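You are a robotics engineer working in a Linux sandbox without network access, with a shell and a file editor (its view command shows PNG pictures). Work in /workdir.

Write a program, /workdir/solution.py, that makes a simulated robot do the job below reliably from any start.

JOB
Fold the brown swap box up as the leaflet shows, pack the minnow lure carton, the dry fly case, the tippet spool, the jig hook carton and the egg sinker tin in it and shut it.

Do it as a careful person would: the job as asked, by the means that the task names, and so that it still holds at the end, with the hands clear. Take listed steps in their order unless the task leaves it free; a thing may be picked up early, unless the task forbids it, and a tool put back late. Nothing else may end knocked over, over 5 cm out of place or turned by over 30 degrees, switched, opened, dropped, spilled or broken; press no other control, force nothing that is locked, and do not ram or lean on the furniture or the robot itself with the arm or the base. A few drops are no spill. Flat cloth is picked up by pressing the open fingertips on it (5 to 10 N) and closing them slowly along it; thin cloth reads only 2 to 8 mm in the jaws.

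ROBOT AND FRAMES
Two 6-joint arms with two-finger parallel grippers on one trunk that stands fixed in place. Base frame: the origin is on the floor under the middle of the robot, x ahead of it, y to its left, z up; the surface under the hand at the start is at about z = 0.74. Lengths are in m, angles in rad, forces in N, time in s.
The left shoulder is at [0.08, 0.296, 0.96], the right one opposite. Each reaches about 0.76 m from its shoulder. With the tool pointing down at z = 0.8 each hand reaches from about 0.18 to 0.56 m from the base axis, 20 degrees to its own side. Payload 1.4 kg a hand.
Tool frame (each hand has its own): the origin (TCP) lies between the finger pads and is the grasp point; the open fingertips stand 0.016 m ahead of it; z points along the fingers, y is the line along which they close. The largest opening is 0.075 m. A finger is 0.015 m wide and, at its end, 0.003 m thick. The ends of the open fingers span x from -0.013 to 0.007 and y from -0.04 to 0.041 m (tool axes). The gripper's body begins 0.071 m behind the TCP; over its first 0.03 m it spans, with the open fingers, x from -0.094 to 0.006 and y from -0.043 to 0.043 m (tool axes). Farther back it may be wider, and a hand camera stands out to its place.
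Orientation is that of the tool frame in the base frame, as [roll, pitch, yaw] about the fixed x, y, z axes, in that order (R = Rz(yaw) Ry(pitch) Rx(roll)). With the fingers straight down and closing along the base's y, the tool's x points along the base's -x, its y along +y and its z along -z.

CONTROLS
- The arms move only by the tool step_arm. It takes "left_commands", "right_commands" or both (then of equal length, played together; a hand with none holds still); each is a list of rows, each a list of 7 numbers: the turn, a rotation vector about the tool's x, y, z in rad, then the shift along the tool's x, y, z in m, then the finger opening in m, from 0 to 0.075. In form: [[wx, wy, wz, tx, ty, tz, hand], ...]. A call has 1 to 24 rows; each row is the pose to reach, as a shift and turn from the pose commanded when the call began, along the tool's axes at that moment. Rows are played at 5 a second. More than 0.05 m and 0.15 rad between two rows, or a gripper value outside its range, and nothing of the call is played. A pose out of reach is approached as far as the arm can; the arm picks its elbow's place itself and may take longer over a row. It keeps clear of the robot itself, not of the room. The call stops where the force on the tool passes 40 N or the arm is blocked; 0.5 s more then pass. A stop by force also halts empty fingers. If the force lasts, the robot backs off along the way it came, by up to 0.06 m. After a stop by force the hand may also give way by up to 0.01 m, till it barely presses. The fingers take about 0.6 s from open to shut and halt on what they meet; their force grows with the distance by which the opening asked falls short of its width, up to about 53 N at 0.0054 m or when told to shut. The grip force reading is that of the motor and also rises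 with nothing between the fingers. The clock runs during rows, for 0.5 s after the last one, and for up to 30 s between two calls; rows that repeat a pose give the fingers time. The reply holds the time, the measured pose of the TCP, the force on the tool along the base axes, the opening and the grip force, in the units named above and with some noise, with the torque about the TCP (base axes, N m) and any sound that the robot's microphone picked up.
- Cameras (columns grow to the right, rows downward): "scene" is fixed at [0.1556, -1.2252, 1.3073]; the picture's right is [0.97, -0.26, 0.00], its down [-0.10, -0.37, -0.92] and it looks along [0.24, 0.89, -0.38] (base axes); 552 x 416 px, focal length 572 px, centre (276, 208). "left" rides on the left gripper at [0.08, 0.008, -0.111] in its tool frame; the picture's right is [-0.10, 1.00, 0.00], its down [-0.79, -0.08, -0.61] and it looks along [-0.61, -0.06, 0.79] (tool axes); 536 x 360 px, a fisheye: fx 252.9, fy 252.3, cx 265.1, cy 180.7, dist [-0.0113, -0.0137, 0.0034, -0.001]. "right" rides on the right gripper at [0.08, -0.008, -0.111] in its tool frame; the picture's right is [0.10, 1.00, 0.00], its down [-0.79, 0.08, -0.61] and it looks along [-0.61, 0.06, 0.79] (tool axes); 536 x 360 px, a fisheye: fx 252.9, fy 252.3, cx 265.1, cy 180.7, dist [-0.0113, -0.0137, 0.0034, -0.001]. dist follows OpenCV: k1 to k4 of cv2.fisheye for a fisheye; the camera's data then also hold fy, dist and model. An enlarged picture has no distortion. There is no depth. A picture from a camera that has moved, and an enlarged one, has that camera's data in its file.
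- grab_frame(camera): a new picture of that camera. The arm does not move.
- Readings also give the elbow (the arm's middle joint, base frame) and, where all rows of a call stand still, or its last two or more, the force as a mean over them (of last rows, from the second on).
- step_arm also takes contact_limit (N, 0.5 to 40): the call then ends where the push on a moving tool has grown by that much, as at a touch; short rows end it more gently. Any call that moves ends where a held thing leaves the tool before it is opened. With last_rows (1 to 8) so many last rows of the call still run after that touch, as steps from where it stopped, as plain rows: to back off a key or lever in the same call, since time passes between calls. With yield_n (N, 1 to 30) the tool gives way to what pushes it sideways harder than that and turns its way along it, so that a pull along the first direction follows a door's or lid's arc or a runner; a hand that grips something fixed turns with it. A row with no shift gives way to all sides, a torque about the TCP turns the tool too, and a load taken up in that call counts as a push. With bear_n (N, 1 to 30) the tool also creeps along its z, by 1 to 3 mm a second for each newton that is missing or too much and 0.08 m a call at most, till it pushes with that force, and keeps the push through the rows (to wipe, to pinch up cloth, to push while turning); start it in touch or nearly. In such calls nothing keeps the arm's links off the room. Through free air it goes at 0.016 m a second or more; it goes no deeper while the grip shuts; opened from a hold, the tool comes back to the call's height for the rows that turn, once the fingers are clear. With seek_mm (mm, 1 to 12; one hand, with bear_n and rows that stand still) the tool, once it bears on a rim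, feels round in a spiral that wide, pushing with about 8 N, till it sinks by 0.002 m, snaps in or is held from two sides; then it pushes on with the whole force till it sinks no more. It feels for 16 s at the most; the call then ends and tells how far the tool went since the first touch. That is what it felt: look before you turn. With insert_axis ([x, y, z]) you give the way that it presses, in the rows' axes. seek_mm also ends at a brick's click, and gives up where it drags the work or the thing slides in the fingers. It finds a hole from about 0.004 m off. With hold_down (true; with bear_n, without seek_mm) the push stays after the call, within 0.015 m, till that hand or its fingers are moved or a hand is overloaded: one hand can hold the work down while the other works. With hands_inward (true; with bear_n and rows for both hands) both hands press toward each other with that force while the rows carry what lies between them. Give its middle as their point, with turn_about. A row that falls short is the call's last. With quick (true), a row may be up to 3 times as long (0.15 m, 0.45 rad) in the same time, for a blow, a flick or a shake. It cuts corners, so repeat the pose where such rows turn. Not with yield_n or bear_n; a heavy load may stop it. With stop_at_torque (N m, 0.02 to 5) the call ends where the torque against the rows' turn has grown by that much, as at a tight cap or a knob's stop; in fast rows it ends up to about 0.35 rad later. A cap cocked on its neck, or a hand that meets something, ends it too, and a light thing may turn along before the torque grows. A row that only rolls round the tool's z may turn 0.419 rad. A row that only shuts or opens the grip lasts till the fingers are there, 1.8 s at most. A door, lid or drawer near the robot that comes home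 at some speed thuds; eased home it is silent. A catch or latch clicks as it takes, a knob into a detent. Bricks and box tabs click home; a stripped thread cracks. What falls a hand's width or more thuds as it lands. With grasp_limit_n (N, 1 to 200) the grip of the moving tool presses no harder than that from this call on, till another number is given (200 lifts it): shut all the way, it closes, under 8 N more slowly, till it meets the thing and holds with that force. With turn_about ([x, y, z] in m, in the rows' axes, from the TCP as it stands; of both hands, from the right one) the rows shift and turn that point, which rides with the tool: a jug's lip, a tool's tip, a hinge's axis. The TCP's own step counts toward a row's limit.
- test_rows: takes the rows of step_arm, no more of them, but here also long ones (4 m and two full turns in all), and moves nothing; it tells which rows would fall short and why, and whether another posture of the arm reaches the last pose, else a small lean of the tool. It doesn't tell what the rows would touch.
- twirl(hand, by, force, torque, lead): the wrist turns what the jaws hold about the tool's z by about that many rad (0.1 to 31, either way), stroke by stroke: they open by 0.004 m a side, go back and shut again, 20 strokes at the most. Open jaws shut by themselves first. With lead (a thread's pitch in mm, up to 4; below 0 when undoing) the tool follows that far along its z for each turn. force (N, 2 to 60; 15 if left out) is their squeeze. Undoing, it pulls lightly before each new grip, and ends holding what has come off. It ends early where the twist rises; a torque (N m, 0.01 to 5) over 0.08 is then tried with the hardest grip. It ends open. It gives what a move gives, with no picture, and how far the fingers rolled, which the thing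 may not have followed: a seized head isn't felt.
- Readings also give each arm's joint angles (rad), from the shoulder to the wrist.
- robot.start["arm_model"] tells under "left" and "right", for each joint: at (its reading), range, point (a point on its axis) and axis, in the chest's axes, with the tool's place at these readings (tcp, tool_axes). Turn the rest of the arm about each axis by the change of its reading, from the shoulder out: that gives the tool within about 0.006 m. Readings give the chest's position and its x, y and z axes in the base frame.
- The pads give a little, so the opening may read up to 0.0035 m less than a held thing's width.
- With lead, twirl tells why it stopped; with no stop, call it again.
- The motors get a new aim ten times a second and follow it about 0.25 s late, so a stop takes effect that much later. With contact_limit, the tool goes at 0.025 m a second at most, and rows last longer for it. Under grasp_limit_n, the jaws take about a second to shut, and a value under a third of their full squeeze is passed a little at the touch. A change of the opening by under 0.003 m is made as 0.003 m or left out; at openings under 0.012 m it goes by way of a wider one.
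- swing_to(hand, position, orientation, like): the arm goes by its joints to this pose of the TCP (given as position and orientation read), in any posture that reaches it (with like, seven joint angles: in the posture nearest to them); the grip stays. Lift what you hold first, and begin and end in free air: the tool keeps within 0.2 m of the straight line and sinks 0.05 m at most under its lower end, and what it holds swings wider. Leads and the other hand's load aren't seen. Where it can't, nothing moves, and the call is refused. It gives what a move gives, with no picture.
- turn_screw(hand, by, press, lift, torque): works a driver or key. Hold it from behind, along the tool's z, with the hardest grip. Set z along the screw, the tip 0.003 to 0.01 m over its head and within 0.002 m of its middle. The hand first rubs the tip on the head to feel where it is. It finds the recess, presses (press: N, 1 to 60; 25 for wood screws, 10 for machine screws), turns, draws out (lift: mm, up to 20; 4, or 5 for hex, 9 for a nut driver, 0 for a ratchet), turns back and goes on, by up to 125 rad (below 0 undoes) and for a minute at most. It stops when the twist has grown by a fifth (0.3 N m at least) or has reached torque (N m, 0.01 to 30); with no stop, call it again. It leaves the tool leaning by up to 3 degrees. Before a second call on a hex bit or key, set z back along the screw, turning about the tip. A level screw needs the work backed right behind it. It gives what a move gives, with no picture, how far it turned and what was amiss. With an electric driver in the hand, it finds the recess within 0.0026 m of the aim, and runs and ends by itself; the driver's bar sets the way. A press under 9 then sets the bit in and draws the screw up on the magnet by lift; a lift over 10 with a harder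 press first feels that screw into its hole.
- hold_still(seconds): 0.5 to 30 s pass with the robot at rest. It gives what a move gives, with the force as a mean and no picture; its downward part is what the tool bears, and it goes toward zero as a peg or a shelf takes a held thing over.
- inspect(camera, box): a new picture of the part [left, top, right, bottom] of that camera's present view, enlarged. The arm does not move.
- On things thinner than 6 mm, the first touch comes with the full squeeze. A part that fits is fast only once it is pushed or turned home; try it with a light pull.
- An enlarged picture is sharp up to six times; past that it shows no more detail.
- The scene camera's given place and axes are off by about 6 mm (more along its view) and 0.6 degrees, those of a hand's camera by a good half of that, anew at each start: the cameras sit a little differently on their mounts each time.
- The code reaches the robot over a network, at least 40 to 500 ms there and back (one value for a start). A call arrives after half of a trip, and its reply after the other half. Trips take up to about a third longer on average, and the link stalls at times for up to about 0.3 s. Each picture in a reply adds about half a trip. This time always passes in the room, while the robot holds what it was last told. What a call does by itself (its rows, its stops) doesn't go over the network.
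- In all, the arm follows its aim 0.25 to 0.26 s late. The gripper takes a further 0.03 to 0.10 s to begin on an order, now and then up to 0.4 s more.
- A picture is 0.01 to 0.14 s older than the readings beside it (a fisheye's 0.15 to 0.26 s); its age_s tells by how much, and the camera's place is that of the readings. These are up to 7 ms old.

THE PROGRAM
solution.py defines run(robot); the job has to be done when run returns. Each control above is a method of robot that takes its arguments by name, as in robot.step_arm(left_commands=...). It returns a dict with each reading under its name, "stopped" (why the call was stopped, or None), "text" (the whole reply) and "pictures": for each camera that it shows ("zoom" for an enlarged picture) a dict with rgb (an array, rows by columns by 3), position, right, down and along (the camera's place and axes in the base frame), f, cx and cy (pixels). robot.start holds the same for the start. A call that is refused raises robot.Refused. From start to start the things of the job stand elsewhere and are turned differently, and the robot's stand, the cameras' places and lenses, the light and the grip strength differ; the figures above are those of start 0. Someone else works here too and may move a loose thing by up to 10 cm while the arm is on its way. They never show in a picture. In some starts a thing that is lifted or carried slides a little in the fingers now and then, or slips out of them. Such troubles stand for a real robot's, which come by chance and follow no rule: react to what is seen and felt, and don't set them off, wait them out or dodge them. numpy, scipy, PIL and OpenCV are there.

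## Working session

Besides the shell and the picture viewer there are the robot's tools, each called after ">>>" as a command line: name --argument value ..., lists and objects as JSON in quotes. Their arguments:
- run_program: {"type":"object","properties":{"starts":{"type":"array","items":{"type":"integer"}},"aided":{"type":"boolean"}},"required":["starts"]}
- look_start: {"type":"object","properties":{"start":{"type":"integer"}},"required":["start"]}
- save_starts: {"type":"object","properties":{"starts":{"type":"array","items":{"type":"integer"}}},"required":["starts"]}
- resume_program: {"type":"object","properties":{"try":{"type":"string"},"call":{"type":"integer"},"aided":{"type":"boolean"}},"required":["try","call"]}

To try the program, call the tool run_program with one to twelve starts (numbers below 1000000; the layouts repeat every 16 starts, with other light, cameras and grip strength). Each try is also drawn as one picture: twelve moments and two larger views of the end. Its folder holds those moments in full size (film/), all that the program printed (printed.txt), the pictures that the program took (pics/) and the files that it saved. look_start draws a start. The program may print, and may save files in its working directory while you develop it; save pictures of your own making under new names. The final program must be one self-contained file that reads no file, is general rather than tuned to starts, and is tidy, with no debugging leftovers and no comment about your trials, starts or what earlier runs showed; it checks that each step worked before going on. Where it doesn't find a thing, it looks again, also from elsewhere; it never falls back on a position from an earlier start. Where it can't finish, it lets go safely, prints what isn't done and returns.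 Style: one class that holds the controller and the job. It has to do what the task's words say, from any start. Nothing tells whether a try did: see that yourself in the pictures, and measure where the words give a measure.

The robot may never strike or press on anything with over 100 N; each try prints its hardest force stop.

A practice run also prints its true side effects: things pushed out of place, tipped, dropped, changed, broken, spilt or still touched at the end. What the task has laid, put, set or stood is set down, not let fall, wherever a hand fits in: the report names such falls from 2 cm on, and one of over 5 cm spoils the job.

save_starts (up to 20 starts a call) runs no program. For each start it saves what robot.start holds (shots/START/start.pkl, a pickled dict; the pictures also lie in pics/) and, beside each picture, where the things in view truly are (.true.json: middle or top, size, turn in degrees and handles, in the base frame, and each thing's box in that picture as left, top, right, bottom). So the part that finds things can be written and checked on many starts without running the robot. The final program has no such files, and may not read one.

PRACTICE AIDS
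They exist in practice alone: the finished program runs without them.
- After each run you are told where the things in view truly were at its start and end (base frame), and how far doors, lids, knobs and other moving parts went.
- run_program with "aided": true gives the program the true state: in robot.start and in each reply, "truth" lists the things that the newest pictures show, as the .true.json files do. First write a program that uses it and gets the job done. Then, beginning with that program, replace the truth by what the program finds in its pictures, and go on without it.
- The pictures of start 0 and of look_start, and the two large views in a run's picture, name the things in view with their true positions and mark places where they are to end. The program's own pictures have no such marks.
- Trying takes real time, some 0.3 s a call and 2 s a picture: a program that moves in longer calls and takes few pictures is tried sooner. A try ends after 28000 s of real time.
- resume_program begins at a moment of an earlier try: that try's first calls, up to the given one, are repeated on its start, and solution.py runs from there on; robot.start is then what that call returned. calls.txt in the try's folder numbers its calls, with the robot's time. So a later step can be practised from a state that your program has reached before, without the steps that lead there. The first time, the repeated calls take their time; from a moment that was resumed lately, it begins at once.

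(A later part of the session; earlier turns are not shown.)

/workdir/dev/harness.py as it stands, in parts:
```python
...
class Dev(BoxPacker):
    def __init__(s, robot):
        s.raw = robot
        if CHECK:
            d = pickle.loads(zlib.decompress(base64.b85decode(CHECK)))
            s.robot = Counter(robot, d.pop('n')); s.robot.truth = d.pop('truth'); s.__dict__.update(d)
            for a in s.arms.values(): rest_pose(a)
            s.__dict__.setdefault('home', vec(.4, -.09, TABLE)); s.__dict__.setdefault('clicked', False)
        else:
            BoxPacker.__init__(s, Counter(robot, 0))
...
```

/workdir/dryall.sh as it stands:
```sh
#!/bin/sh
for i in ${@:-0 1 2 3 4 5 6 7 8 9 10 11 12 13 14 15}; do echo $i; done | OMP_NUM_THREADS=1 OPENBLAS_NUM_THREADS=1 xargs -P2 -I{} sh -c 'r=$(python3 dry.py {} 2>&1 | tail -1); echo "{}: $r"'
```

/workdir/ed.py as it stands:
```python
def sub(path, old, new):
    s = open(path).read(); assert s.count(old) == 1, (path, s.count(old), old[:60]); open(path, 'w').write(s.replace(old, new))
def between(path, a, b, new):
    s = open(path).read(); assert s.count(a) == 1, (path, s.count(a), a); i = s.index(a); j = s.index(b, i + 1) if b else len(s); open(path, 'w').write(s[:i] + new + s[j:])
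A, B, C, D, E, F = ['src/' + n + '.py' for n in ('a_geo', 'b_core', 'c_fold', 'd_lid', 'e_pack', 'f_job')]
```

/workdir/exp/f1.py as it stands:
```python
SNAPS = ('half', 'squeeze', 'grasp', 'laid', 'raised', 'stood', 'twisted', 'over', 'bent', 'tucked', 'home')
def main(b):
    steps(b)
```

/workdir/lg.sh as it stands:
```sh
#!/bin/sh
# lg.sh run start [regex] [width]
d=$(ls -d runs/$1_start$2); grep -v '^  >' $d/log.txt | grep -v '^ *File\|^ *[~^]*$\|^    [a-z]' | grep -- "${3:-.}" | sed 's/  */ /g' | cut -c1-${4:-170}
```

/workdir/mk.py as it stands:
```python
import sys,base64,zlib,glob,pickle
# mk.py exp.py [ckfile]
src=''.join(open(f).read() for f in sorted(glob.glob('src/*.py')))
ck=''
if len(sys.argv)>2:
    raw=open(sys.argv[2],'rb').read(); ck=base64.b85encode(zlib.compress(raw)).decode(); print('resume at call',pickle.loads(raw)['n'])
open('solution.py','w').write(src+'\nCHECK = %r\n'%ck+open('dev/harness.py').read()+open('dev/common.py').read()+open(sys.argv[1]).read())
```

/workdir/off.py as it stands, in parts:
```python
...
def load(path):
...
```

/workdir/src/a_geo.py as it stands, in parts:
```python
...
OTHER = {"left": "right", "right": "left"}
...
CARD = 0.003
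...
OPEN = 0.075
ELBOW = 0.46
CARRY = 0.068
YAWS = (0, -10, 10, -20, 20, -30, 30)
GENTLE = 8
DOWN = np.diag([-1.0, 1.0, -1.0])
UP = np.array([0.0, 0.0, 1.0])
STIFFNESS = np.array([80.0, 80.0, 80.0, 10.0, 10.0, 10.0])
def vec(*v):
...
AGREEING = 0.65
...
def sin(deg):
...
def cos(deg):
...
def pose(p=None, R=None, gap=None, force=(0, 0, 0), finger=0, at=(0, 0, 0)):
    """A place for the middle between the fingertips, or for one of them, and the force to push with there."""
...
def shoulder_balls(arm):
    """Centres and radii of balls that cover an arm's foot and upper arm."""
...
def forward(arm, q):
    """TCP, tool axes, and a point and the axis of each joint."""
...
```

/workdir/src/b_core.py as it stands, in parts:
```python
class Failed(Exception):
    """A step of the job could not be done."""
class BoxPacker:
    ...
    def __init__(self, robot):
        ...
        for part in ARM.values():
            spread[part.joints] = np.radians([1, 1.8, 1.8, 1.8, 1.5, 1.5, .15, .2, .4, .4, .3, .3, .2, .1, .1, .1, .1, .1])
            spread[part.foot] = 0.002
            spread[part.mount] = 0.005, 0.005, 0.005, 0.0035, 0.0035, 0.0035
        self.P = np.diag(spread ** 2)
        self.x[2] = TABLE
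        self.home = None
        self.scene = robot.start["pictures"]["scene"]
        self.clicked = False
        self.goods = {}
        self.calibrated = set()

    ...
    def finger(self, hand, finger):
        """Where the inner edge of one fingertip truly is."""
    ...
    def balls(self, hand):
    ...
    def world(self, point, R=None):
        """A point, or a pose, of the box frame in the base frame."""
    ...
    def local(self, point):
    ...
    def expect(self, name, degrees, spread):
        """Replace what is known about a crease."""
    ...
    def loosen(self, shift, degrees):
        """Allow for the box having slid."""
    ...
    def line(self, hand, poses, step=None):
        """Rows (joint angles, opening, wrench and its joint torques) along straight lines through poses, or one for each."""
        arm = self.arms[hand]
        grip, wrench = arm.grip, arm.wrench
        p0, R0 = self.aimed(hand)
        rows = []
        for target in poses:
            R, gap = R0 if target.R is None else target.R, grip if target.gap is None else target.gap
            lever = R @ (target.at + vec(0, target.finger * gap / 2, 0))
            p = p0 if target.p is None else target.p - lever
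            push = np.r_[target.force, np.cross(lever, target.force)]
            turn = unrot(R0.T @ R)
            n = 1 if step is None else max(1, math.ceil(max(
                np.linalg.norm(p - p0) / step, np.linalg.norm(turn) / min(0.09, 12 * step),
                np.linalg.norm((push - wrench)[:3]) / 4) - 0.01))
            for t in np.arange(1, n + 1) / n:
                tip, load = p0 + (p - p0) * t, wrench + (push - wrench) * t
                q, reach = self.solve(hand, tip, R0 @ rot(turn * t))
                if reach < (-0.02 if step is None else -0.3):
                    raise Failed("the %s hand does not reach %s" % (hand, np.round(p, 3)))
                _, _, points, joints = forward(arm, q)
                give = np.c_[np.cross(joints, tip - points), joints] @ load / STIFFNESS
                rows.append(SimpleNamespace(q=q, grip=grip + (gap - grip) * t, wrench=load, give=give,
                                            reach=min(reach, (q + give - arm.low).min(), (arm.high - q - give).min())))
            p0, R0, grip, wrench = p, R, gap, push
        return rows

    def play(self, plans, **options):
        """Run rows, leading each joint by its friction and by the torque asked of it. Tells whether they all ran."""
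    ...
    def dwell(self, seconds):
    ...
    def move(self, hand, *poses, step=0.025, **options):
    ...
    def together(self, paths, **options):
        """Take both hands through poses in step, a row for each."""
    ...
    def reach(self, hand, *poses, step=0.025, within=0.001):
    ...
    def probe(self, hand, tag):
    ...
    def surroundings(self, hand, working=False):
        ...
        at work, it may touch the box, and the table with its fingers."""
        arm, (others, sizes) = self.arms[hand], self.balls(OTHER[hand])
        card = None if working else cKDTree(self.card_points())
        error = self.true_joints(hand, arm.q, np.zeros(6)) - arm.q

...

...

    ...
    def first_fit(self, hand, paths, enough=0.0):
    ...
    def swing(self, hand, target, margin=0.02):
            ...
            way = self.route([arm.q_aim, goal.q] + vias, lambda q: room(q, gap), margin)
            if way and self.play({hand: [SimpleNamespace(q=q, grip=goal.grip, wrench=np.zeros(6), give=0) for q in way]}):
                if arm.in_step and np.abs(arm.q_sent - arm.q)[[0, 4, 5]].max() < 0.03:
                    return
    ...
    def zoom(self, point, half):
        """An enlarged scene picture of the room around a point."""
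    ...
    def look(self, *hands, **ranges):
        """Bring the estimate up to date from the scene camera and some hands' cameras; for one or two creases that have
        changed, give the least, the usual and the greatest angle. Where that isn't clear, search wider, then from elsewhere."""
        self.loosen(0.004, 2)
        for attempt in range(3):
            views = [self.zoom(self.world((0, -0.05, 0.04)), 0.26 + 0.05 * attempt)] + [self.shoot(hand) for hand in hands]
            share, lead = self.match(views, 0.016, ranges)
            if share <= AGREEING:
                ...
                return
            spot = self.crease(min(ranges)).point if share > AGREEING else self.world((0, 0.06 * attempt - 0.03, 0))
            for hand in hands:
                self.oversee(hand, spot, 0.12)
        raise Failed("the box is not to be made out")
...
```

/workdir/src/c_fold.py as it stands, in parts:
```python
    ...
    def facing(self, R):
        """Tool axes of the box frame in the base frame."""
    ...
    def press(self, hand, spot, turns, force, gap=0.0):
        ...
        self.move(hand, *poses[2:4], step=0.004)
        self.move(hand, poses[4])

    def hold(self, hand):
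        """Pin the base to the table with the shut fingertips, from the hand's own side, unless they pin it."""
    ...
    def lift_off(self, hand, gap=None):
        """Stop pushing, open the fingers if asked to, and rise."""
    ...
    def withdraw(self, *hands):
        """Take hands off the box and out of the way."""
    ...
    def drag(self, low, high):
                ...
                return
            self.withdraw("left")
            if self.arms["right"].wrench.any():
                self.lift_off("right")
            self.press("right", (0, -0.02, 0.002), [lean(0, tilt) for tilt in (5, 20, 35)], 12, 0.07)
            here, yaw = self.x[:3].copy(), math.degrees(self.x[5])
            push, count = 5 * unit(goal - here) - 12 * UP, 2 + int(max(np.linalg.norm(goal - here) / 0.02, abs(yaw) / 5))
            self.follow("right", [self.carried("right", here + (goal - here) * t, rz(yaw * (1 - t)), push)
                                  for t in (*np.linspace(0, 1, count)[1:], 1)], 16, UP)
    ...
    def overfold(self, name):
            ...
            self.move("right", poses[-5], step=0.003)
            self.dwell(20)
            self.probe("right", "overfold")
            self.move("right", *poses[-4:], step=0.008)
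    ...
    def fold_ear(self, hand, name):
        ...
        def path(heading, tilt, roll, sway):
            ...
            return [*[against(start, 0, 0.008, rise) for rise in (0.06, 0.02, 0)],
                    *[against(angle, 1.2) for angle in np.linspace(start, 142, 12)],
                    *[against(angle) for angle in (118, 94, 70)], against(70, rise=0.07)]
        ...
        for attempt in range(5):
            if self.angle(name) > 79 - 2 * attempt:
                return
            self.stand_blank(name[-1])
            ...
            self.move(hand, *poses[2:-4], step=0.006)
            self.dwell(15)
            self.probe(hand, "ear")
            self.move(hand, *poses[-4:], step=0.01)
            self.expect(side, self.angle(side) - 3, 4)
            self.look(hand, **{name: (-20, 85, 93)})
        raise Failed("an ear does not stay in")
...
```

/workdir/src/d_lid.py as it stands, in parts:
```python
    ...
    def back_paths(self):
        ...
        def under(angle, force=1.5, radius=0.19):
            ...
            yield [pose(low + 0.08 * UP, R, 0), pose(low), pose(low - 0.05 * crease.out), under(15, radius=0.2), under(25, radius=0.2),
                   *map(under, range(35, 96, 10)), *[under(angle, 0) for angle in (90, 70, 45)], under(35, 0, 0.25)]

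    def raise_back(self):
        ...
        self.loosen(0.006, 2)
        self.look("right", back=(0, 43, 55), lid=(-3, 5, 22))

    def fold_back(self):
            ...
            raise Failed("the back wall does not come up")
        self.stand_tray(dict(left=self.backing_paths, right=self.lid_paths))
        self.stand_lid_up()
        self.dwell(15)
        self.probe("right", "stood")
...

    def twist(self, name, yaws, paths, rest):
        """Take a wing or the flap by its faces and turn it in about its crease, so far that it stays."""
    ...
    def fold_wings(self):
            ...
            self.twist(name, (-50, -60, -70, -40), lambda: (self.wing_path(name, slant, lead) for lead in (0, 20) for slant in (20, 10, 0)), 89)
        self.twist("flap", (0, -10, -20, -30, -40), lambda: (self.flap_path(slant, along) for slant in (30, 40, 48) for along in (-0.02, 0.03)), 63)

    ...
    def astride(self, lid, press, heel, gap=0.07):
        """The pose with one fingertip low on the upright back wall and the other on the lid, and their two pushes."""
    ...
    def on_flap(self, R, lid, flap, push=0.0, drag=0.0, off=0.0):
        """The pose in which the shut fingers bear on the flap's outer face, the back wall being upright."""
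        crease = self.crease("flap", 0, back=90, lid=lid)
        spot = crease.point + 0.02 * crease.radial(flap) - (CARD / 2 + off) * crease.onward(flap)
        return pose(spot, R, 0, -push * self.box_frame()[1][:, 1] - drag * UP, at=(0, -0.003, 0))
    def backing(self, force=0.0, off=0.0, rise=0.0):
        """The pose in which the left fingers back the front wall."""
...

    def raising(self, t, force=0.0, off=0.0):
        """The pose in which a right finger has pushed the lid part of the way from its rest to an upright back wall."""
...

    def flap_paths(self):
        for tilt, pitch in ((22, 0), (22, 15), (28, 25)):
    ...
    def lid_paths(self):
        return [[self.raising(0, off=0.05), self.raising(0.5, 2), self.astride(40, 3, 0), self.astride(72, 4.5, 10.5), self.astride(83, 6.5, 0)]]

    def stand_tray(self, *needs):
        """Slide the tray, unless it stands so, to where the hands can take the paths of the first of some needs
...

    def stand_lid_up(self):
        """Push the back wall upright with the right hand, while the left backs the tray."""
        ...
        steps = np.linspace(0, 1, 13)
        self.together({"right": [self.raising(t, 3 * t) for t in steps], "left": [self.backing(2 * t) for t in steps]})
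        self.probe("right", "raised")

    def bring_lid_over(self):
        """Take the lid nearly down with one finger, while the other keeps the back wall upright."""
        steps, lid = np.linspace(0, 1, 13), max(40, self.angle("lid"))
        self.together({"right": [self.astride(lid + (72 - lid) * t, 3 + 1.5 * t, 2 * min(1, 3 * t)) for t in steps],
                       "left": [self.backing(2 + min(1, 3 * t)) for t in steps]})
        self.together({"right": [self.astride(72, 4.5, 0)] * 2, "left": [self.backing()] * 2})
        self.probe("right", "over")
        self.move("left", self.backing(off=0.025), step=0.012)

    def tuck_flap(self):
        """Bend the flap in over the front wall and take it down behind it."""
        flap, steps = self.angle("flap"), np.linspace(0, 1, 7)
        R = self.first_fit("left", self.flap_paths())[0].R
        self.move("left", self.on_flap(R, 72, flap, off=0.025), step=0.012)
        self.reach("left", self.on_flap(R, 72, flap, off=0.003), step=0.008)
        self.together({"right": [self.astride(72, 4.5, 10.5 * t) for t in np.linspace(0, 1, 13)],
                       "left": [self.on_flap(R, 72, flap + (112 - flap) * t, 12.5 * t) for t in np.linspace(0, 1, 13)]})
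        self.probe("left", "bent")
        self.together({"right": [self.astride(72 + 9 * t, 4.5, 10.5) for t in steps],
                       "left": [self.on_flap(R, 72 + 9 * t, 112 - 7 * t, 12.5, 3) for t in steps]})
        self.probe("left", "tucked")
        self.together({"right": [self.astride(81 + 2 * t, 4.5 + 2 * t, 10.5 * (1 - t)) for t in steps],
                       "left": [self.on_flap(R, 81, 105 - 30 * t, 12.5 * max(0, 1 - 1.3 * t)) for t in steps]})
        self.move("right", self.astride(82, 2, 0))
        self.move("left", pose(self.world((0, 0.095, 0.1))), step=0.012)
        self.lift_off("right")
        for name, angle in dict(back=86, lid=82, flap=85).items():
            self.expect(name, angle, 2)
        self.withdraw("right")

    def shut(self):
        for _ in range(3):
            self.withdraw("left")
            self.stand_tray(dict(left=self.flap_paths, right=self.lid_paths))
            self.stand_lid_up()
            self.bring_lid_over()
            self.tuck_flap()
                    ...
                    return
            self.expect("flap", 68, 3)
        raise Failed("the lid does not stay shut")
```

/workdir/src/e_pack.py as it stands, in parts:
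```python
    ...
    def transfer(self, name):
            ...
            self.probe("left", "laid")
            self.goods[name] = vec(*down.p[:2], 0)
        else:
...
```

```bash
cd /workdir; sed -n 293,356p src/a_geo.py; cat > t25.py <<'EOF'
import sys,pickle,numpy as np
from off import *
b,views,T,fresh,d=load('runs/053_start15/m_0467_16.pkl')
R=[r for r in pickle.load(open('runs/053_start15/recs.pkl','rb')) if r[5] in (468,472)]
for n in (468,472):
    for r in R:
        if r[5]==n: b.arms[r[0]].q=r[2]
    a,ra=b.balls('right'); o,ro=b.balls('left')
    D=np.linalg.norm(a[:,None]-o,axis=2)-ra[:,None]-ro
    print(n,D.min(),np.unravel_index(D.argmin(),D.shape),a[29:39].round(3).tolist(),o[29:39].round(3).tolist())
EOF
python3 t25.py; sed -n '466,473p' runs/053_start15/calls.txt
```

```text
def arm_balls(arm, q, gap):
    """Centres and radii of balls that cover the gripper, the wrist and the forearm."""
    p, R, points, joints = forward(arm, q)
    half = gap / 2
    hand = [(x, s * (half + y), z, r) for s in (1, -1) for x, y, z, r in (
        (0, .002, .012, .006), (-.008, .003, -.004, .013), (-.002, .007, -.03, .011), (-.028, .007, -.03, .016),
        (-.008, .011, -.052, .016), (-.04, .011, -.052, .016), (-.07, .011, -.058, .016))]
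    hand += [(x, y, -.083, .023) for x in (-.075, -.044, -.01) for y in (-.028, 0, .028)]
    hand += [(-.044, 0, z, .036) for z in (-.125, -.16, -.195)] + [(.01, 0, -.125, .02), (.05, 0, -.13, .02), (.09, 0, -.125, .03)]
    hand = np.array(hand)
    links = [points[i] + (points[i + 1] - points[i]) * t for i, n in ((2, 6), (3, 2), (4, 1)) for t in np.arange(1, n + 1) / n]
    links.append(points[4] + 0.032 * np.sign((points[4] - points[3]) @ joints[4]) * joints[4])
    return np.r_[p + hand[:, :3] @ R.T, links], np.r_[hand[:, 3], [0.042] * len(links)]


def shoulder_balls(arm):
    """Centres and radii of balls that cover an arm's foot and upper arm."""
    points = forward(arm, arm.q)[2]
    return np.r_[np.linspace(points[0] * (1, 1, 0) + PLATFORM[1, 2] * UP, points[1], 3), np.linspace(*points[1:3], 6)], np.full(9, 0.058)


def camera_mount(hand):
    s = 1 if hand == "left" else -1
    z, x = vec(-0.6088, -0.0598 * s, 0.791), vec(-0.0976 * s, 0.9952, 0)
    return vec(0.081, 0.0083 * s, -0.1107), squared(np.c_[x, np.cross(z, x), z])


def forward(arm, q):
    """TCP, tool axes, and a point and the axis of each joint."""
    R, t, points, axes = np.eye(3), np.zeros(3), np.empty((6, 3)), np.empty((6, 3))
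    for i in range(6):
        points[i], axes[i] = R @ arm.points[i] + t, R @ arm.axes[i]
        R = R @ rot(arm.axes[i] * (q[i] - arm.at[i]))
        t = points[i] - R @ arm.points[i]
    return R @ arm.tcp + t, R @ arm.tool, points, axes


def rest_pose(arm):
    """Note where an arm's parts lie with all joints at zero."""
    tcp, arm.rest_tool, arm.rest_points, arm.rest_axes = forward(arm, np.zeros(6))
    arm.wrist = (vec(arm.rest_points[5, 0], arm.rest_points[4, 1], arm.rest_points[5, 2]) - tcp) @ arm.rest_tool


def inverse(arm, p, R):
    """Joint angles for a pose, and the room left to the joints' limits in rad (below 0: out of reach)."""
    side = np.sign(arm.rest_axes[0, 2])
    wrist = p + R @ arm.wrist - arm.rest_points[0]
    heading = math.atan2(wrist[1], wrist[0])
    M = rot((0, 0, -heading)) @ R @ arm.rest_tool.T
    yaw = math.acos(np.clip(M[1, 1], -1, 1))
    pitch, roll = math.atan2(side * M[0, 1], side * M[2, 1]) % (2 * math.pi), math.atan2(side * M[1, 0], -side * M[1, 2])
    shoulder, upper, fore, palm = np.diff(arm.rest_points[[0, 1, 2, 3, 5]], axis=0)[:, [0, 2]]
    out = math.hypot(wrist[0], wrist[1]) - shoulder[0] - palm[1] * math.sin(pitch)
    rise = wrist[2] - shoulder[1] - palm[1] * math.cos(pitch)
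    a, b = upper[1], math.hypot(*fore)
    fold = (out * out + rise * rise - a * a - b * b) / (2 * a * b)
    bend = math.acos(np.clip(fold, -1, 1))
    lift = math.atan2(out, rise) - math.atan2(b * math.sin(bend), a + b * math.cos(bend))
    elbow = bend - math.atan2(*fore)
    q = vec(side * heading, lift, elbow, pitch - lift - elbow, yaw, roll)
    return q, min((q - arm.low).min(), (arm.high - q).min(), 2 * (0.985 - fold))


def error_terms(arm, q, slack):
468 0.051524464790659426 (np.int64(38), np.int64(29)) [[0.134, -0.182, 1.212], [0.156, -0.147, 1.211], [0.178, -0.111, 1.211], [0.201, -0.075, 1.21], [0.223, -0.04, 1.21], [0.245, -0.004, 1.209], [0.254, 0.01, 1.17], [0.263, 0.025, 1.132], [0.257, -0.021, 1.105], [0.28, 0.052, 1.13]] [[0.327, 0.136, 1.035], [0.363, 0.114, 1.03], [0.399, 0.092, 1.026], [0.434, 0.071, 1.021], [0.47, 0.049, 1.016], [0.506, 0.027, 1.011], [0.528, 0.013, 0.979], [0.551, -0.001, 0.947], [0.521, 0.01, 0.905], [0.578, -0.017, 0.953]]
472 0.13533919556116034 (np.int64(14), np.int64(29)) [[0.061, -0.137, 1.19], [0.061, -0.098, 1.176], [0.061, -0.058, 1.163], [0.061, -0.018, 1.149], [0.061, 0.022, 1.135], [0.062, 0.062, 1.122], [0.062, 0.076, 1.083], [0.062, 0.091, 1.043], [0.085, 0.048, 1.022], [0.062, 0.122, 1.039]] [[0.329, 0.136, 1.032], [0.364, 0.115, 1.027], [0.4, 0.093, 1.022], [0.436, 0.071, 1.017], [0.471, 0.05, 1.013], [0.507, 0.028, 1.008], [0.53, 0.014, 0.975], [0.552, 0.001, 0.942], [0.521, 0.012, 0.901], [0.579, -0.016, 0.948]]
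466 874.2 s step_arm
467 874.4 s inspect
468 878.9 s step_arm
469 879.9 s swing_to
470 881.5 s step_arm
471 883.6 s step_arm
472 883.7 s inspect
473 884.6 s step_arm
```

```bash
cd /workdir
cat > /tmp/e.py <<'EOF'
from ed import *
sub(A, '''    bend = math.acos(np.clip(fold, -1, 1))
    lift = math.atan2(out, rise) - math.atan2(b * math.sin(bend), a + b * math.cos(bend))
    elbow = bend - math.atan2(*fore)
    q = vec(side * heading, lift, elbow, pitch - lift - elbow, yaw, roll)
    return q, min((q - arm.low).min(), (arm.high - q).min(), 2 * (0.985 - fold))
''', '''    needed = math.acos(np.clip(fold, -1, 1)) - math.atan2(*fore)
    elbow = max(needed, ELBOW)
    bend = elbow + math.atan2(*fore)
    lift = math.atan2(out, rise) - math.atan2(b * math.sin(bend), a + b * math.cos(bend))
    q = vec(side * heading, lift, elbow, pitch - lift - elbow, yaw, roll)
    return q, min((q - arm.low).min(), (arm.high - q).min(), needed - ELBOW, 2 * (0.985 - fold))
''')
sub(B, '''        arm, (others, sizes) = self.arms[hand], self.balls(OTHER[hand])
''', '''        arm, (others, sizes) = self.arms[hand], map(np.concatenate, zip(self.balls(OTHER[hand]), shoulder_balls(self.arms[OTHER[hand]])))
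''')
sub(B, '''            if way and self.play({hand: [SimpleNamespace(q=q, grip=goal.grip, wrench=np.zeros(6), give=0) for q in way]}):
''', '''            if way and self.play({hand: [SimpleNamespace(q=q, grip=goal.grip if 2 * i >= len(way) else gap, wrench=np.zeros(6), give=0)
                                         for i, q in enumerate(way)]}):
''')
sub(B, '''                _, _, points, joints = forward(arm, q)
                give = np.c_[np.cross(joints, tip - points), joints] @ load / STIFFNESS
''', '''                tcp, _, points, joints = forward(arm, q)
                give = np.c_[np.cross(joints, tip - points), joints] @ load / STIFFNESS
                give *= LEAD / max(LEAD, np.linalg.norm(forward(arm, q + give)[0] - tcp))
''')
sub(A, "ELBOW = 0.46\n", "ELBOW = 0.46\nLEAD = 0.245\n")
sub(C, '''        self.move(hand, poses[4])

    def hold(''', '''        if not any(self.move(hand, pose(poses[4].p, force=-share * force * UP)) for share in (1, 0.9, 0.75)):
            raise Failed("the %s hand cannot bear on the box" % hand)

    def hold(''')
sub(C, "np.linspace(start, 142, 12)", "np.linspace(start, 152 + 2 * attempt, 13)")
sub(C, '''            if self.angle(name) > 79 - 2 * attempt:
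''', '''            if self.angle(name) > (88 if name.startswith("bear") else 81) - 2 * attempt:
''')
sub(C, '''            self.dwell(15)
            self.probe(hand, "ear")''', '''            self.dwell(20)
            self.probe(hand, "ear")''')
sub(C, "self.look(hand, **{name: (-20, 85, 93)})", "self.look(hand, **{name: (-20, 89, 100)})")
# remembered ranges
sub(B, '''        self.clicked = False
''', '''        self.clicked = False
        self.last_ranges = {}
''')
sub(B, '''        self.loosen(0.004, 2)
        for attempt in range(3):
            views = [self.zoom(''', '''        self.loosen(0.004, 2)
        self.last_ranges = ranges or self.last_ranges
        for attempt in range(3):
            views = [self.zoom(''')
sub(B, '''            spot = self.crease(min(ranges)).point if share > AGREEING else self.world((0, 0.06 * attempt - 0.03, 0))
''', '''            spot = self.crease(min(ranges)).point if share > AGREEING else self.world((0, 0.06 * attempt - 0.03, 0))
            ranges = self.last_ranges
''')
# lid
sub(D, '''*map(under, range(35, 96, 10)), *[under(angle, 0)''', '''*map(under, range(35, 102, 11)), *[under(angle, 0)''')
sub(D, 'self.look("right", back=(0, 43, 55), lid=(-3, 5, 22))', 'self.look("right", back=(0, 44, 55), lid=(-3, 6, 45))')
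between(D, '        self.stand_tray(dict(left=self.backing_paths, right=self.lid_paths))\n        self.stand_lid_up()\n        self.dwell(15)', '    def twist(self', '''        for attempt in range(2):
            if self.angle("back") + self.angle("lid") < 62:
                self.crease_lid(48 + 6 * attempt)

    def crease_lid(self, lid):
        """Bend the lid some way over the upright back wall, so that it stays raised."""
        self.stand_tray(dict(left=self.backing_paths, right=self.lid_paths))
        self.stand_lid_up(lid)
        self.dwell(20)
        self.probe("right", "stood")
        steps = np.linspace(1, 0, 10)
        self.together({"right": [self.raising(t, lid, max(0, 7 * t - 3), 0.01 * (1 - t)) for t in steps],
                       "left": [self.backing(max(0, 4 * t - 2), 0.015 * (t < 0.2)) for t in steps]})
        self.move("right", self.raising(0, off=0.03), step=0.012)
        self.lift_off("left")
        self.look("left", "right", back=(5, 48, 62), lid=(0, 22, 50))

''')
between(D, '    def raising(self', '    def flap_paths(self', '''    def raising(self, t, end=40, force=0.0, off=0.0):
        """The pose in which a right finger has pushed the lid part of the way from its rest to an upright back wall.
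        The finger slides toward the hinge, so that its friction keeps the tray from tipping."""
        back, lid = self.angle("back"), self.angle("lid")
        crease, angle = self.crease("lid", 0, back=back + (90 - back) * t), lid + (max(end, lid) - lid) * t
        spot = crease.point + (0.072 - 0.015 * t) * crease.radial(angle) - CARD / 2 * crease.onward(angle) + self.facing(vec(0, -off, 0))
        return pose(spot, self.astride(40, 0, 0).R, 0.07, force * crease.onward(angle), finger=1)

''')
sub(D, "self.raising(0.5, 2), self.astride(40", "self.raising(0.5, force=2), self.astride(40")
sub(D, "    def stand_lid_up(self):", "    def stand_lid_up(self, lid=40):")
sub(D, '''        self.together({"right": [self.raising(t, 3 * t) for t in steps], "left": [self.backing(2 * t) for t in steps]})''',
 '''        self.together({"right": [self.raising(t, lid, t * lid / 13) for t in steps], "left": [self.backing(2 * t) for t in steps]})''')
between(D, '    def bring_lid_over(self', '    def shut(self', '''    def bring_lid_over(self):
        """Take the lid nearly down with one finger, while the other keeps the back wall upright."""
        steps, lid = np.linspace(0, 1, 13), max(40, self.angle("lid"))
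        self.together({"right": [self.astride(lid + (AJAR - lid) * t, 3 + t, 2 * min(1, 3 * t)) for t in steps],
                       "left": [self.backing(2 + min(1, 3 * t)) for t in steps]})
        self.together({"right": [self.astride(AJAR, 4, 0)] * 2, "left": [self.backing()] * 2})
        self.probe("right", "over")
        self.move("left", self.backing(off=0.025), step=0.012)

    def tuck_flap(self):
        """See where the flap hangs, bend it in over the front wall and take it down behind it."""
        _, y, z = self.local(self.finger("right", 1)) - self.local(self.crease("lid", 0, back=90).point)
        lid, flap = math.degrees(math.atan2(y, z - CARD / 2)), self.angle("flap")
        R = self.first_fit("left", self.flap_paths())[0].R
        self.move("left", self.on_flap(R, lid, flap, off=0.035), step=0.012)
        self.expect("back", 90, 1)
        self.look("left", lid=(lid - 8, lid, lid + 8), flap=(flap - 15, flap, flap + 15))
        lid, flap, steps = self.angle("back") + self.angle("lid") - 90, self.angle("flap"), np.linspace(0, 1, 13)
        self.reach("left", self.on_flap(R, lid, flap, off=0.015), self.on_flap(R, lid, flap, off=0.003), step=0.008)
        self.together({"right": [self.astride(AJAR, 4, 10.5 * t) for t in steps],
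                       "left": [self.on_flap(R, lid, flap + (112 - flap) * t, 12 * t, 0.5 + 2 * t) for t in steps]})
        self.probe("left", "bent")
        steps = steps[::2]
        self.together({"right": [self.astride(AJAR + (81 - lid) * t, 4.5, 10.5) for t in steps],
                       "left": [self.on_flap(R, lid + (82 - lid) * t, 112 - 7 * t, 12, 3) for t in steps]})
        self.probe("left", "tucked")
        self.together({"right": [self.astride(AJAR + 81 - lid + 2 * t, 4.5 + 2 * t, 10.5 * (1 - t)) for t in steps],
                       "left": [self.on_flap(R, 81, 105 - 30 * t, 12 * max(0, 1 - 1.3 * t)) for t in steps]})
        self.move("right", self.astride(AJAR + 82 - lid, 2, 0))
        self.move("left", pose(self.world((0, 0.105, 0.1))), step=0.012)
        self.lift_off("right")
        self.expect("flap", 72, 8)
        self.look("left", back=(40, 87, 91), lid=(30, 84, 95))
        self.withdraw("right")

''')
sub(D, "spot = crease.point + 0.02 * crease.radial(flap)", "spot = crease.point + 0.023 * crease.radial(flap)")
sub(D, '''            self.withdraw("left")
            self.stand_tray(dict(left=self.flap_paths, right=self.lid_paths))
            self.stand_lid_up()
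            self.bring_lid_over()
            self.tuck_flap()
            self.look("left", back=(45, 87, 91), lid=(20, 84, 95))
''', '''            self.withdraw("left")
            self.stand_tray(dict(left=self.flap_paths, right=self.lid_paths))
            self.stand_lid_up()
            self.bring_lid_over()
            self.tuck_flap()
''')
sub(D, '''            self.expect("flap", 68, 3)
''', '''            self.withdraw("left")
            self.look(back=(40, 50, 91), lid=(30, 48, 95))
''')
sub(D, "for along in (-0.02, 0.03)), 63)", "for along in (-0.02, 0.03)), 60)")
sub(A, "GENTLE = 8\n", "GENTLE = 8\nAJAR = 68\n")
EOF
PYTHONPATH=. python3 /tmp/e.py && sed -i "s/s.__dict__.setdefault('clicked', False)/s.__dict__.setdefault('clicked', False); s.__dict__.setdefault('last_ranges', {})/" dev/harness.py && python3 mk.py exp/f1.py && sh dryall.sh 15 14 7 8 0 2 && for i in 15 14 7 8 0 2; do echo "-- $i"; grep -v "MARK\|^home\|fit 0\|=====\|arrange 0\|ff2\|pick \|left approach" /tmp/dry$i/log.txt | cut -c1-170 | head -20; done
```

```text
15: dry ok 380 calls 791 s
14: FAIL the minnow lure carton does not go in [('steps', 2180), ('<lambda>', 40), ('pack', 2024)]
7: dry ok 430 calls 909 s
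8: dry ok 397 calls 826 s
0: dry ok 378 calls 779 s
2: dry ok 425 calls 882 s
-- 15
   left grip [ 0.4  -0.09] -> (3, np.float64(-0.002)) r0.88(j3@0) -20(tab@3) | r1.01(j3@0) -30(tab@3) | r0.92(j2@3) -28(tab@3) | r0.70(j3@0) 7(tab@3)
-- 14
  remark arrange -0.008 [ 0.345 -0.199  0.   ]
   left roll_front [ 0.35 -0.2 ] -> (1, np.float64(-0.004)) X | r0.03(j2@22) 22(arm28@22) | r0.43(j2@22) -3(arm38@22) | r0.57(j2@0) -17(arm38@22) | r0.49(j2@0) -26(tab@18
  remark arrange -0.012 [ 0.385 -0.19   0.   ]
   left grip [ 0.38 -0.19] -> (3, np.float64(-0.009)) r0.61(j3@0) -26(tab@3) | r0.73(j3@0) -30(tab@3) | r0.87(j3@0) -20(plat28@2) | r0.41(j3@0) -0(tab@3)
  remark arrange -0.001 [  0.41  -0.22 -20.  ]
  remark arrange -0.008 [  0.36  -0.22 -20.  ]
-- 7
   left grip [ 0.39 -0.16] -> (3, np.float64(-0.002)) r0.70(j3@0) -20(tab@3) | r0.82(j3@0) -30(tab@3) | r0.89(j4@0) -15(plat28@3) | r0.51(j3@0) 7(tab@3)
  remark arrange -0.004 [  0.385  -0.161 -10.   ]
   left pack [ 0.38 -0.16] -> (3, np.float64(-0.001)) X | X | X | r0.34(jL@0) 8(tab@2) | r0.65(j2@0) 6(tab@2)
-- 8
  remark arrange -0.003 [  0.385  -0.212 -10.   ]
-- 0
-- 2
```

```bash
cd /workdir && cat > /tmp/e.py <<'EOF'
from ed import *
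sub(E, "self.goods[name] = vec(*down.p[:2], 0)", "self.goods[name] = vec(*down.p[:2], math.degrees(self.x[5]))")
EOF
PYTHONPATH=. python3 /tmp/e.py && python3 mk.py exp/f1.py && sh dryall.sh 14 9
cat > ls.sh <<'EOF'
#!/bin/sh
# ls.sh run start : short log (troubles only)
sh lg.sh $1 $2 . 200 | grep "MARK\|TROUBLE\|GAVE\|STOP\|TEXT\|Error\|span\|sync .* False\|arrange -\|fit .* -0.0[0-9]*[5-9]\|look [0-9]* 0\.[0-6]" | sed 's/stopped in row/r/; s/; the command.*//; s/ real.*//' | cut -c1-${3:-130} | awk '/^MARK/{printf "%s %s | ", $2, $3; m=1; next} {if(m)print ""; m=0; print} END{print ""}'
EOF
```

```text
9: dry ok 440 calls 928 s
14: dry ok 458 calls 954 s
```

>>> run_program --starts '[31,14,23,8]' --aided true

```text
start 31: the program ran to its end; ended at 1419 s after 765 calls; force stops 0; side effects: none; picture: runs/054_start31/film.png
truly, at the start (base frame, m): brown swap box middle [0.4, -0.09, 0.741], turned -180.0 degrees; minnow lure carton middle [0.505, 0.23, 0.76], turned -90.0 degrees; brown swap box inside top [0.4, -0.092, 0.743], turned -180.0 degrees; dry fly case middle [0.42, 0.27, 0.757], turned -90.0 degrees; tippet spool middle [0.49, 0.136, 0.757], turned 102.0 degrees; jig hook carton middle [0.42, 0.178, 0.757], turned -90.0 degrees; egg sinker tin middle [0.339, 0.27, 0.758], turned 23.0 degrees; brown swap box right side middle [0.277, -0.09, 0.741], turned to 0.0 degrees (shut 90.0, open 0.0); brown swap box right front ear middle [0.277, 0.015, 0.741], turned to -0.0 degrees (shut 90.0, open 0.0); brown swap box front wall middle [0.4, 0.013, 0.741], turned to -0.0 degrees (shut 90.0, open 0.0); brown swap box right back ear middle [0.277, -0.193, 0.741], turned to 0.0 degrees (shut 90.0, open 0.0); brown swap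 box wall top middle [0.4, 0.038, 0.741], turned to -0.0 degrees (shut 90.0, open 0.0); swap goods board middle [0.4, 0.23, 0.744], turned -90.0 degrees; brown swap box inner wall middle [0.4, 0.062, 0.741], turned to 0.0 degrees (shut 90.0, open 0.0); brown swap box back wall middle [0.4, -0.194, 0.741], turned to -0.0 degrees (shut 90.0, open 0.0); brown swap box right lid wing middle [0.287, -0.294, 0.741], turned to 0.0 degrees (shut 90.0, open 0.0)
truly, at the end (base frame, m): brown swap box middle [0.417, -0.099, 0.741], turned -180.0 degrees; brown swap box inside top [0.417, -0.101, 0.743], turned -180.0 degrees; swap goods board middle [0.4, 0.23, 0.744], turned -90.0 degrees; brown swap box right back ear middle [0.34, -0.178, 0.763], turned to 89.3 degrees (shut 90.0, open 0.0); brown swap box back wall middle [0.417, -0.182, 0.763], turned to 87.0 degrees (shut 90.0, open 0.0); brown swap box right lid wing middle [0.319, -0.104, 0.768], turned to 87.6 degrees (shut 90.0, open 0.0); brown swap box lid middle [0.417, -0.106, 0.785], turned to 92.8 degrees (shut 90.0, open 0.0); brown swap box right side middle [0.316, -0.1, 0.763], turned to 90.1 degrees (shut 90.0, open 0.0)
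truly, parts that move: brown swap box right side turns from 90 (shut) to 0 (open) degrees: 0 at the start, 0 to 138.5 on the way, 90.1 at the end; brown swap box right front ear turns from 90 (shut) to 0 (open) degrees: -0 at the start, -8.7 to 158.9 on the way, 89.6 at the end; brown swap box front wall turns from 90 (shut) to 0 (open) degrees: -0 at the start, -0.2 to 91.2 on the way, 89.3 at the end; brown swap box right back ear turns from 90 (shut) to 0 (open) degrees: 0 at the start, -8.6 to 150.4 on the way, 89.3 at the end; brown swap box wall top turns from 90 (shut) to 0 (open) degrees: -0 at the start, -0 to 97.8 on the way, 83.5 at the end; brown swap box inner wall turns from 90 (shut) to 0 (open) degrees: 0 at the start, 0 to 108 on the way, 95.5 at the end; brown swap box back wall turns from 90 (shut) to 0 (open) degrees: -0 at the start, -0 to 91.5 on the way, 87 at the end; brown swap box right lid wing turns from 90 (shut) to 0 (open) degrees: 0 at the start, 0 to 148.3 on the way, 87.6 at the end

start 14: the program ran to its end; ended at 953 s after 490 calls; force stops 0; side effects: none; picture: runs/054_start14/film.png
truly, at the start (base frame, m): brown swap box middle [0.45, -0.29, 0.741], turned -180.0 degrees; minnow lure carton middle [0.566, 0.007, 0.76], turned -100.0 degrees; brown swap box inside top [0.45, -0.292, 0.743], turned -180.0 degrees; dry fly case middle [0.488, 0.06, 0.757], turned -100.0 degrees; tippet spool middle [0.401, -0.023, 0.757], turned 109.0 degrees; jig hook carton middle [0.473, -0.031, 0.757], turned -100.0 degrees; egg sinker tin middle [0.313, 0.052, 0.755], turned 3.0 degrees; brown swap box right front ear middle [0.327, -0.185, 0.741], turned to -0.0 degrees (shut 90.0, open 0.0); brown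 swap box right side middle [0.327, -0.29, 0.741], turned to 0.0 degrees (shut 90.0, open 0.0); brown swap box front wall middle [0.45, -0.187, 0.741], turned to -0.0 degrees (shut 90.0, open 0.0); brown swap box wall top middle [0.45, -0.162, 0.741], turned to -0.0 degrees (shut 90.0, open 0.0); brown swap box inner wall middle [0.45, -0.138, 0.741], turned to 0.0 degrees (shut 90.0, open 0.0); brown swap box right back ear middle [0.327, -0.393, 0.741], turned to 0.0 degrees (shut 90.0, open 0.0); brown swap box back wall middle [0.45, -0.394, 0.741], turned to -0.0 degrees (shut 90.0, open 0.0); brown swap box left front ear middle [0.573, -0.185, 0.741], turned to -0.0 degrees (shut 90.0, open 0.0); brown swap box left side middle [0.573, -0.29, 0.741], turned to 0.0 degrees (shut 90.0, open 0.0)
truly, at the end (base frame, m): brown swap box middle [0.341, -0.198, 0.742], turned 179.0 degrees; minnow lure carton middle [0.566, 0.007, 0.76], turned -100.0 degrees; brown swap box inside top [0.341, -0.2, 0.743], turned 179.0 degrees; dry fly case middle [0.488, 0.06, 0.757], turned -100.0 degrees; tippet spool middle [0.402, 0.045, 0.757], turned 107.0 degrees; jig hook carton middle [0.473, -0.031, 0.757], turned -100.0 degrees; egg sinker tin middle [0.313, 0.052, 0.755], turned 3.0 degrees; brown swap box lid flap middle [0.338, -0.493, 0.742], turned to 0.0 degrees (shut 90.0, open 0.0); brown swap box lid middle [0.338, -0.399, 0.741], turned to 0.0 degrees (shut 90.0, open 0.0); brown swap box right lid wing middle [0.225, -0.401, 0.742], turned to 0.7 degrees (shut 90.0, open 0.0); brown swap box right back ear middle [0.26, -0.277, 0.765], turned to 86.8 degrees (shut 90.0, open 0.0); brown swap box back wall middle [0.34, -0.301, 0.742], turned to -0.0 degrees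 (shut 90.0, open 0.0); brown swap box left lid wing middle [0.452, -0.403, 0.742], turned to 0.1 degrees (shut 90.0, open 0.0); brown swap box left back ear middle [0.418, -0.277, 0.764], turned to 89.5 degrees (shut 90.0, open 0.0); brown swap box right side middle [0.237, -0.197, 0.763], turned to 83.8 degrees (shut 90.0, open 0.0); brown swap box left side middle [0.443, -0.199, 0.763], turned to 87.3 degrees (shut 90.0, open 0.0)
truly, parts that move: brown swap box right front ear turns from 90 (shut) to 0 (open) degrees: -0 at the start, -11.8 to 156.2 on the way, 93.5 at the end; brown swap box right side turns from 90 (shut) to 0 (open) degrees: 0 at the start, 0 to 140 on the way, 83.8 at the end; brown swap box front wall turns from 90 (shut) to 0 (open) degrees: -0 at the start, -0.6 to 90.7 on the way, 42.2 at the end; brown swap box wall top turns from 90 (shut) to 0 (open) degrees: -0 at the start, -0 to 7.7 on the way, 1.2 at the end; brown swap box inner wall turns from 90 (shut) to 0 (open) degrees: 0 at the start, 0 to 6.4 on the way, 1.3 at the end; brown swap box right back ear turns from 90 (shut) to 0 (open) degrees: 0 at the start, -11.7 to 145.8 on the way, 86.8 at the end; brown swap box back wall turns from 90 (shut) to 0 (open) degrees: -0 at the start, -0 to 1.3 on the way, -0 at the end; brown swap box left front ear turns from 90 (shut) to 0 (open) degrees: -0 at the start, -27.9 to 154.2 on the way, 92.2 at the end

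start 23: the program ran to its end; ended at 1162 s after 628 calls; force stops 1, the hardest at 40 N; side effects: none; picture: runs/054_start23/film.png
truly, at the start (base frame, m): brown swap box middle [0.35, -0.24, 0.741], turned -180.0 degrees; minnow lure carton middle [0.454, 0.071, 0.76], turned -95.0 degrees; brown swap box inside top [0.35, -0.242, 0.743], turned -180.0 degrees; dry fly case middle [0.372, 0.118, 0.757], turned -95.0 degrees; tippet spool middle [0.208, 0.151, 0.756], turned -29.0 degrees; jig hook carton middle [0.365, 0.027, 0.757], turned -95.0 degrees; egg sinker tin middle [0.294, -0.01, 0.758], turned 167.0 degrees; brown swap box front wall middle [0.35, -0.137, 0.741], turned to -0.0 degrees (shut 90.0, open 0.0); brown swap box right side middle [0.227, -0.24, 0.741], turned to 0.0 degrees (shut 90.0, open 0.0); brown swap box wall top middle [0.35, -0.112, 0.741], turned to -0.0 degrees (shut 90.0, open 0.0); brown swap box back wall middle [0.35, -0.344, 0.741], turned to -0.0 degrees (shut 90.0, open 0.0); brown swap box right front ear middle [0.227, -0.135, 0.741], turned to -0.0 degrees (shut 90.0, open 0.0); brown swap box inner wall middle [0.35, -0.088, 0.741], turned to 0.0 degrees (shut 90.0, open 0.0); brown swap box left side middle [0.473, -0.24, 0.741], turned to 0.0 degrees (shut 90.0, open 0.0); brown swap box right back ear middle [0.227, -0.343, 0.741], turned to 0.0 degrees (shut 90.0, open 0.0); brown swap box left front ear middle [0.473, -0.135, 0.741], turned to -0.0 degrees (shut 90.0, open 0.0)
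truly, at the end (base frame, m): brown swap box middle [0.409, -0.197, 0.741], turned 110.0 degrees; minnow lure carton middle [0.454, 0.071, 0.76], turned -95.0 degrees; brown swap box inside top [0.408, -0.198, 0.743], turned 110.0 degrees; dry fly case middle [0.372, 0.118, 0.757], turned -95.0 degrees; tippet spool middle [0.208, 0.151, 0.756], turned -29.0 degrees; jig hook carton middle [0.365, 0.027, 0.757], turned -95.0 degrees; egg sinker tin middle [0.294, -0.01, 0.758], turned 167.0 degrees; brown swap box left lid wing middle [0.29, -0.344, 0.835], turned to 88.7 degrees (shut 90.0, open 0.0); brown swap box lid flap middle [0.183, -0.28, 0.883], turned to -1.3 degrees (shut 90.0, open 0.0); brown swap box lid middle [0.249, -0.256, 0.821], turned to -1.0 degrees (shut 90.0, open 0.0); brown swap box left back ear middle [0.362, -0.297, 0.763], turned to 89.2 degrees (shut 90.0, open 0.0); brown swap box left side middle [0.444, -0.293, 0.763], turned to 88.7 degrees (shut 90.0, open 0.0); brown swap box back wall middle [0.318, -0.231, 0.756], turned to 42.5 degrees (shut 90.0, open 0.0); brown swap box right lid wing middle [0.208, -0.15, 0.823], turned to 1.4 degrees (shut 90.0, open 0.0); brown swap box right back ear middle [0.31, -0.151, 0.763], turned to 90.1 degrees (shut 90.0, open 0.0); brown swap box wall top middle [0.483, -0.171, 0.785], turned to 80.6 degrees (shut 90.0, open 0.0)
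truly, parts that move: brown swap box front wall turns from 90 (shut) to 0 (open) degrees: -0 at the start, -1.7 to 91.1 on the way, 89.4 at the end; brown swap box right side turns from 90 (shut) to 0 (open) degrees: 0 at the start, 0 to 140 on the way, 89.1 at the end; brown swap box wall top turns from 90 (shut) to 0 (open) degrees: -0 at the start, -0.3 to 95.4 on the way, 80.6 at the end; brown swap box back wall turns from 90 (shut) to 0 (open) degrees: -0 at the start, -0.1 to 91.4 on the way, 42.5 at the end; brown swap box right front ear turns from 90 (shut) to 0 (open) degrees: -0 at the start, -11.7 to 159.2 on the way, 89.5 at the end; brown swap box inner wall turns from 90 (shut) to 0 (open) degrees: 0 at the start, -0.1 to 108.3 on the way, 98.3 at the end; brown swap box left side turns from 90 (shut) to 0 (open) degrees: 0 at the start, 0 to 143.8 on the way, 88.7 at the end; brown swap box right back ear turns from 90 (shut) to 0 (open) degrees: 0 at the start, -11.7 to 151 on the way, 90.1 at the end

start 8: the program ran to its end; ended at 817 s after 401 calls; force stops 0; side effects: none; picture: runs/054_start8/film.png
truly, at the start (base frame, m): brown swap box middle [0.5, -0.24, 0.741], turned -180.0 degrees; minnow lure carton middle [0.606, 0.083, 0.76], turned -87.0 degrees; brown swap box inside top [0.5, -0.242, 0.743], turned -180.0 degrees; dry fly case middle [0.519, 0.118, 0.757], turned -87.0 degrees; tippet spool middle [0.438, 0.162, 0.757], turned 106.0 degrees; jig hook carton middle [0.524, 0.027, 0.757], turned -87.0 degrees; egg sinker tin middle [0.459, -0.011, 0.758], turned 98.0 degrees; brown swap box right front ear middle [0.377, -0.135, 0.741], turned to -0.0 degrees (shut 90.0, open 0.0); brown swap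 box right side middle [0.377, -0.24, 0.741], turned to 0.0 degrees (shut 90.0, open 0.0); brown swap box front wall middle [0.5, -0.137, 0.741], turned to -0.0 degrees (shut 90.0, open 0.0); brown swap box wall top middle [0.5, -0.112, 0.741], turned to -0.0 degrees (shut 90.0, open 0.0); brown swap box inner wall middle [0.5, -0.088, 0.741], turned to 0.0 degrees (shut 90.0, open 0.0); brown swap box right back ear middle [0.377, -0.343, 0.741], turned to 0.0 degrees (shut 90.0, open 0.0); brown swap box back wall middle [0.5, -0.344, 0.741], turned to -0.0 degrees (shut 90.0, open 0.0); brown swap box left front ear middle [0.623, -0.135, 0.741], turned to -0.0 degrees (shut 90.0, open 0.0); brown swap box left side middle [0.623, -0.24, 0.741], turned to 0.0 degrees (shut 90.0, open 0.0)
truly, at the end (base frame, m): brown swap box middle [0.389, -0.166, 0.742], turned 180.0 degrees; minnow lure carton middle [0.606, 0.083, 0.76], turned -87.0 degrees; brown swap box inside top [0.389, -0.167, 0.743], turned 180.0 degrees; dry fly case middle [0.519, 0.118, 0.757], turned -87.0 degrees; tippet spool middle [0.438, 0.162, 0.757], turned 106.0 degrees; jig hook carton middle [0.524, 0.027, 0.757], turned -87.0 degrees; egg sinker tin middle [0.459, -0.011, 0.758], turned 98.0 degrees; brown swap box lid flap middle [0.387, -0.46, 0.741], turned to -0.0 degrees (shut 90.0, open 0.0); brown swap box right lid wing middle [0.274, -0.369, 0.742], turned to 0.0 degrees (shut 90.0, open 0.0); brown swap box lid middle [0.388, -0.367, 0.741], turned to 0.0 degrees (shut 90.0, open 0.0); brown swap box right back ear middle [0.309, -0.244, 0.765], turned to 88.6 degrees (shut 90.0, open 0.0); brown swap box back wall middle [0.388, -0.269, 0.742], turned to -0.0 degrees (shut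 90.0, open 0.0); brown swap box left lid wing middle [0.501, -0.37, 0.742], turned to 0.1 degrees (shut 90.0, open 0.0); brown swap box left back ear middle [0.468, -0.245, 0.765], turned to 89.0 degrees (shut 90.0, open 0.0); brown swap box right side middle [0.285, -0.165, 0.763], turned to 83.9 degrees (shut 90.0, open 0.0); brown swap box left side middle [0.492, -0.166, 0.763], turned to 84.2 degrees (shut 90.0, open 0.0)
truly, parts that move: brown swap box right front ear turns from 90 (shut) to 0 (open) degrees: -0 at the start, -11.9 to 154.4 on the way, 92.4 at the end; brown swap box right side turns from 90 (shut) to 0 (open) degrees: 0 at the start, 0 to 140.1 on the way, 83.9 at the end; brown swap box front wall turns from 90 (shut) to 0 (open) degrees: -0 at the start, -0.7 to 90.7 on the way, 42.7 at the end; brown swap box wall top turns from 90 (shut) to 0 (open) degrees: -0 at the start, -0 to 7.8 on the way, 1.3 at the end; brown swap box inner wall turns from 90 (shut) to 0 (open) degrees: 0 at the start, 0 to 6.5 on the way, 1.3 at the end; brown swap box right back ear turns from 90 (shut) to 0 (open) degrees: 0 at the start, -11.9 to 148.5 on the way, 88.6 at the end; brown swap box back wall turns from 90 (shut) to 0 (open) degrees: -0 at the start, -0.2 to 1.4 on the way, -0 at the end; brown swap box left front ear turns from 90 (shut) to 0 (open) degrees: -0 at the start, -14.7 to 158.7 on the way, 95 at the end
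```

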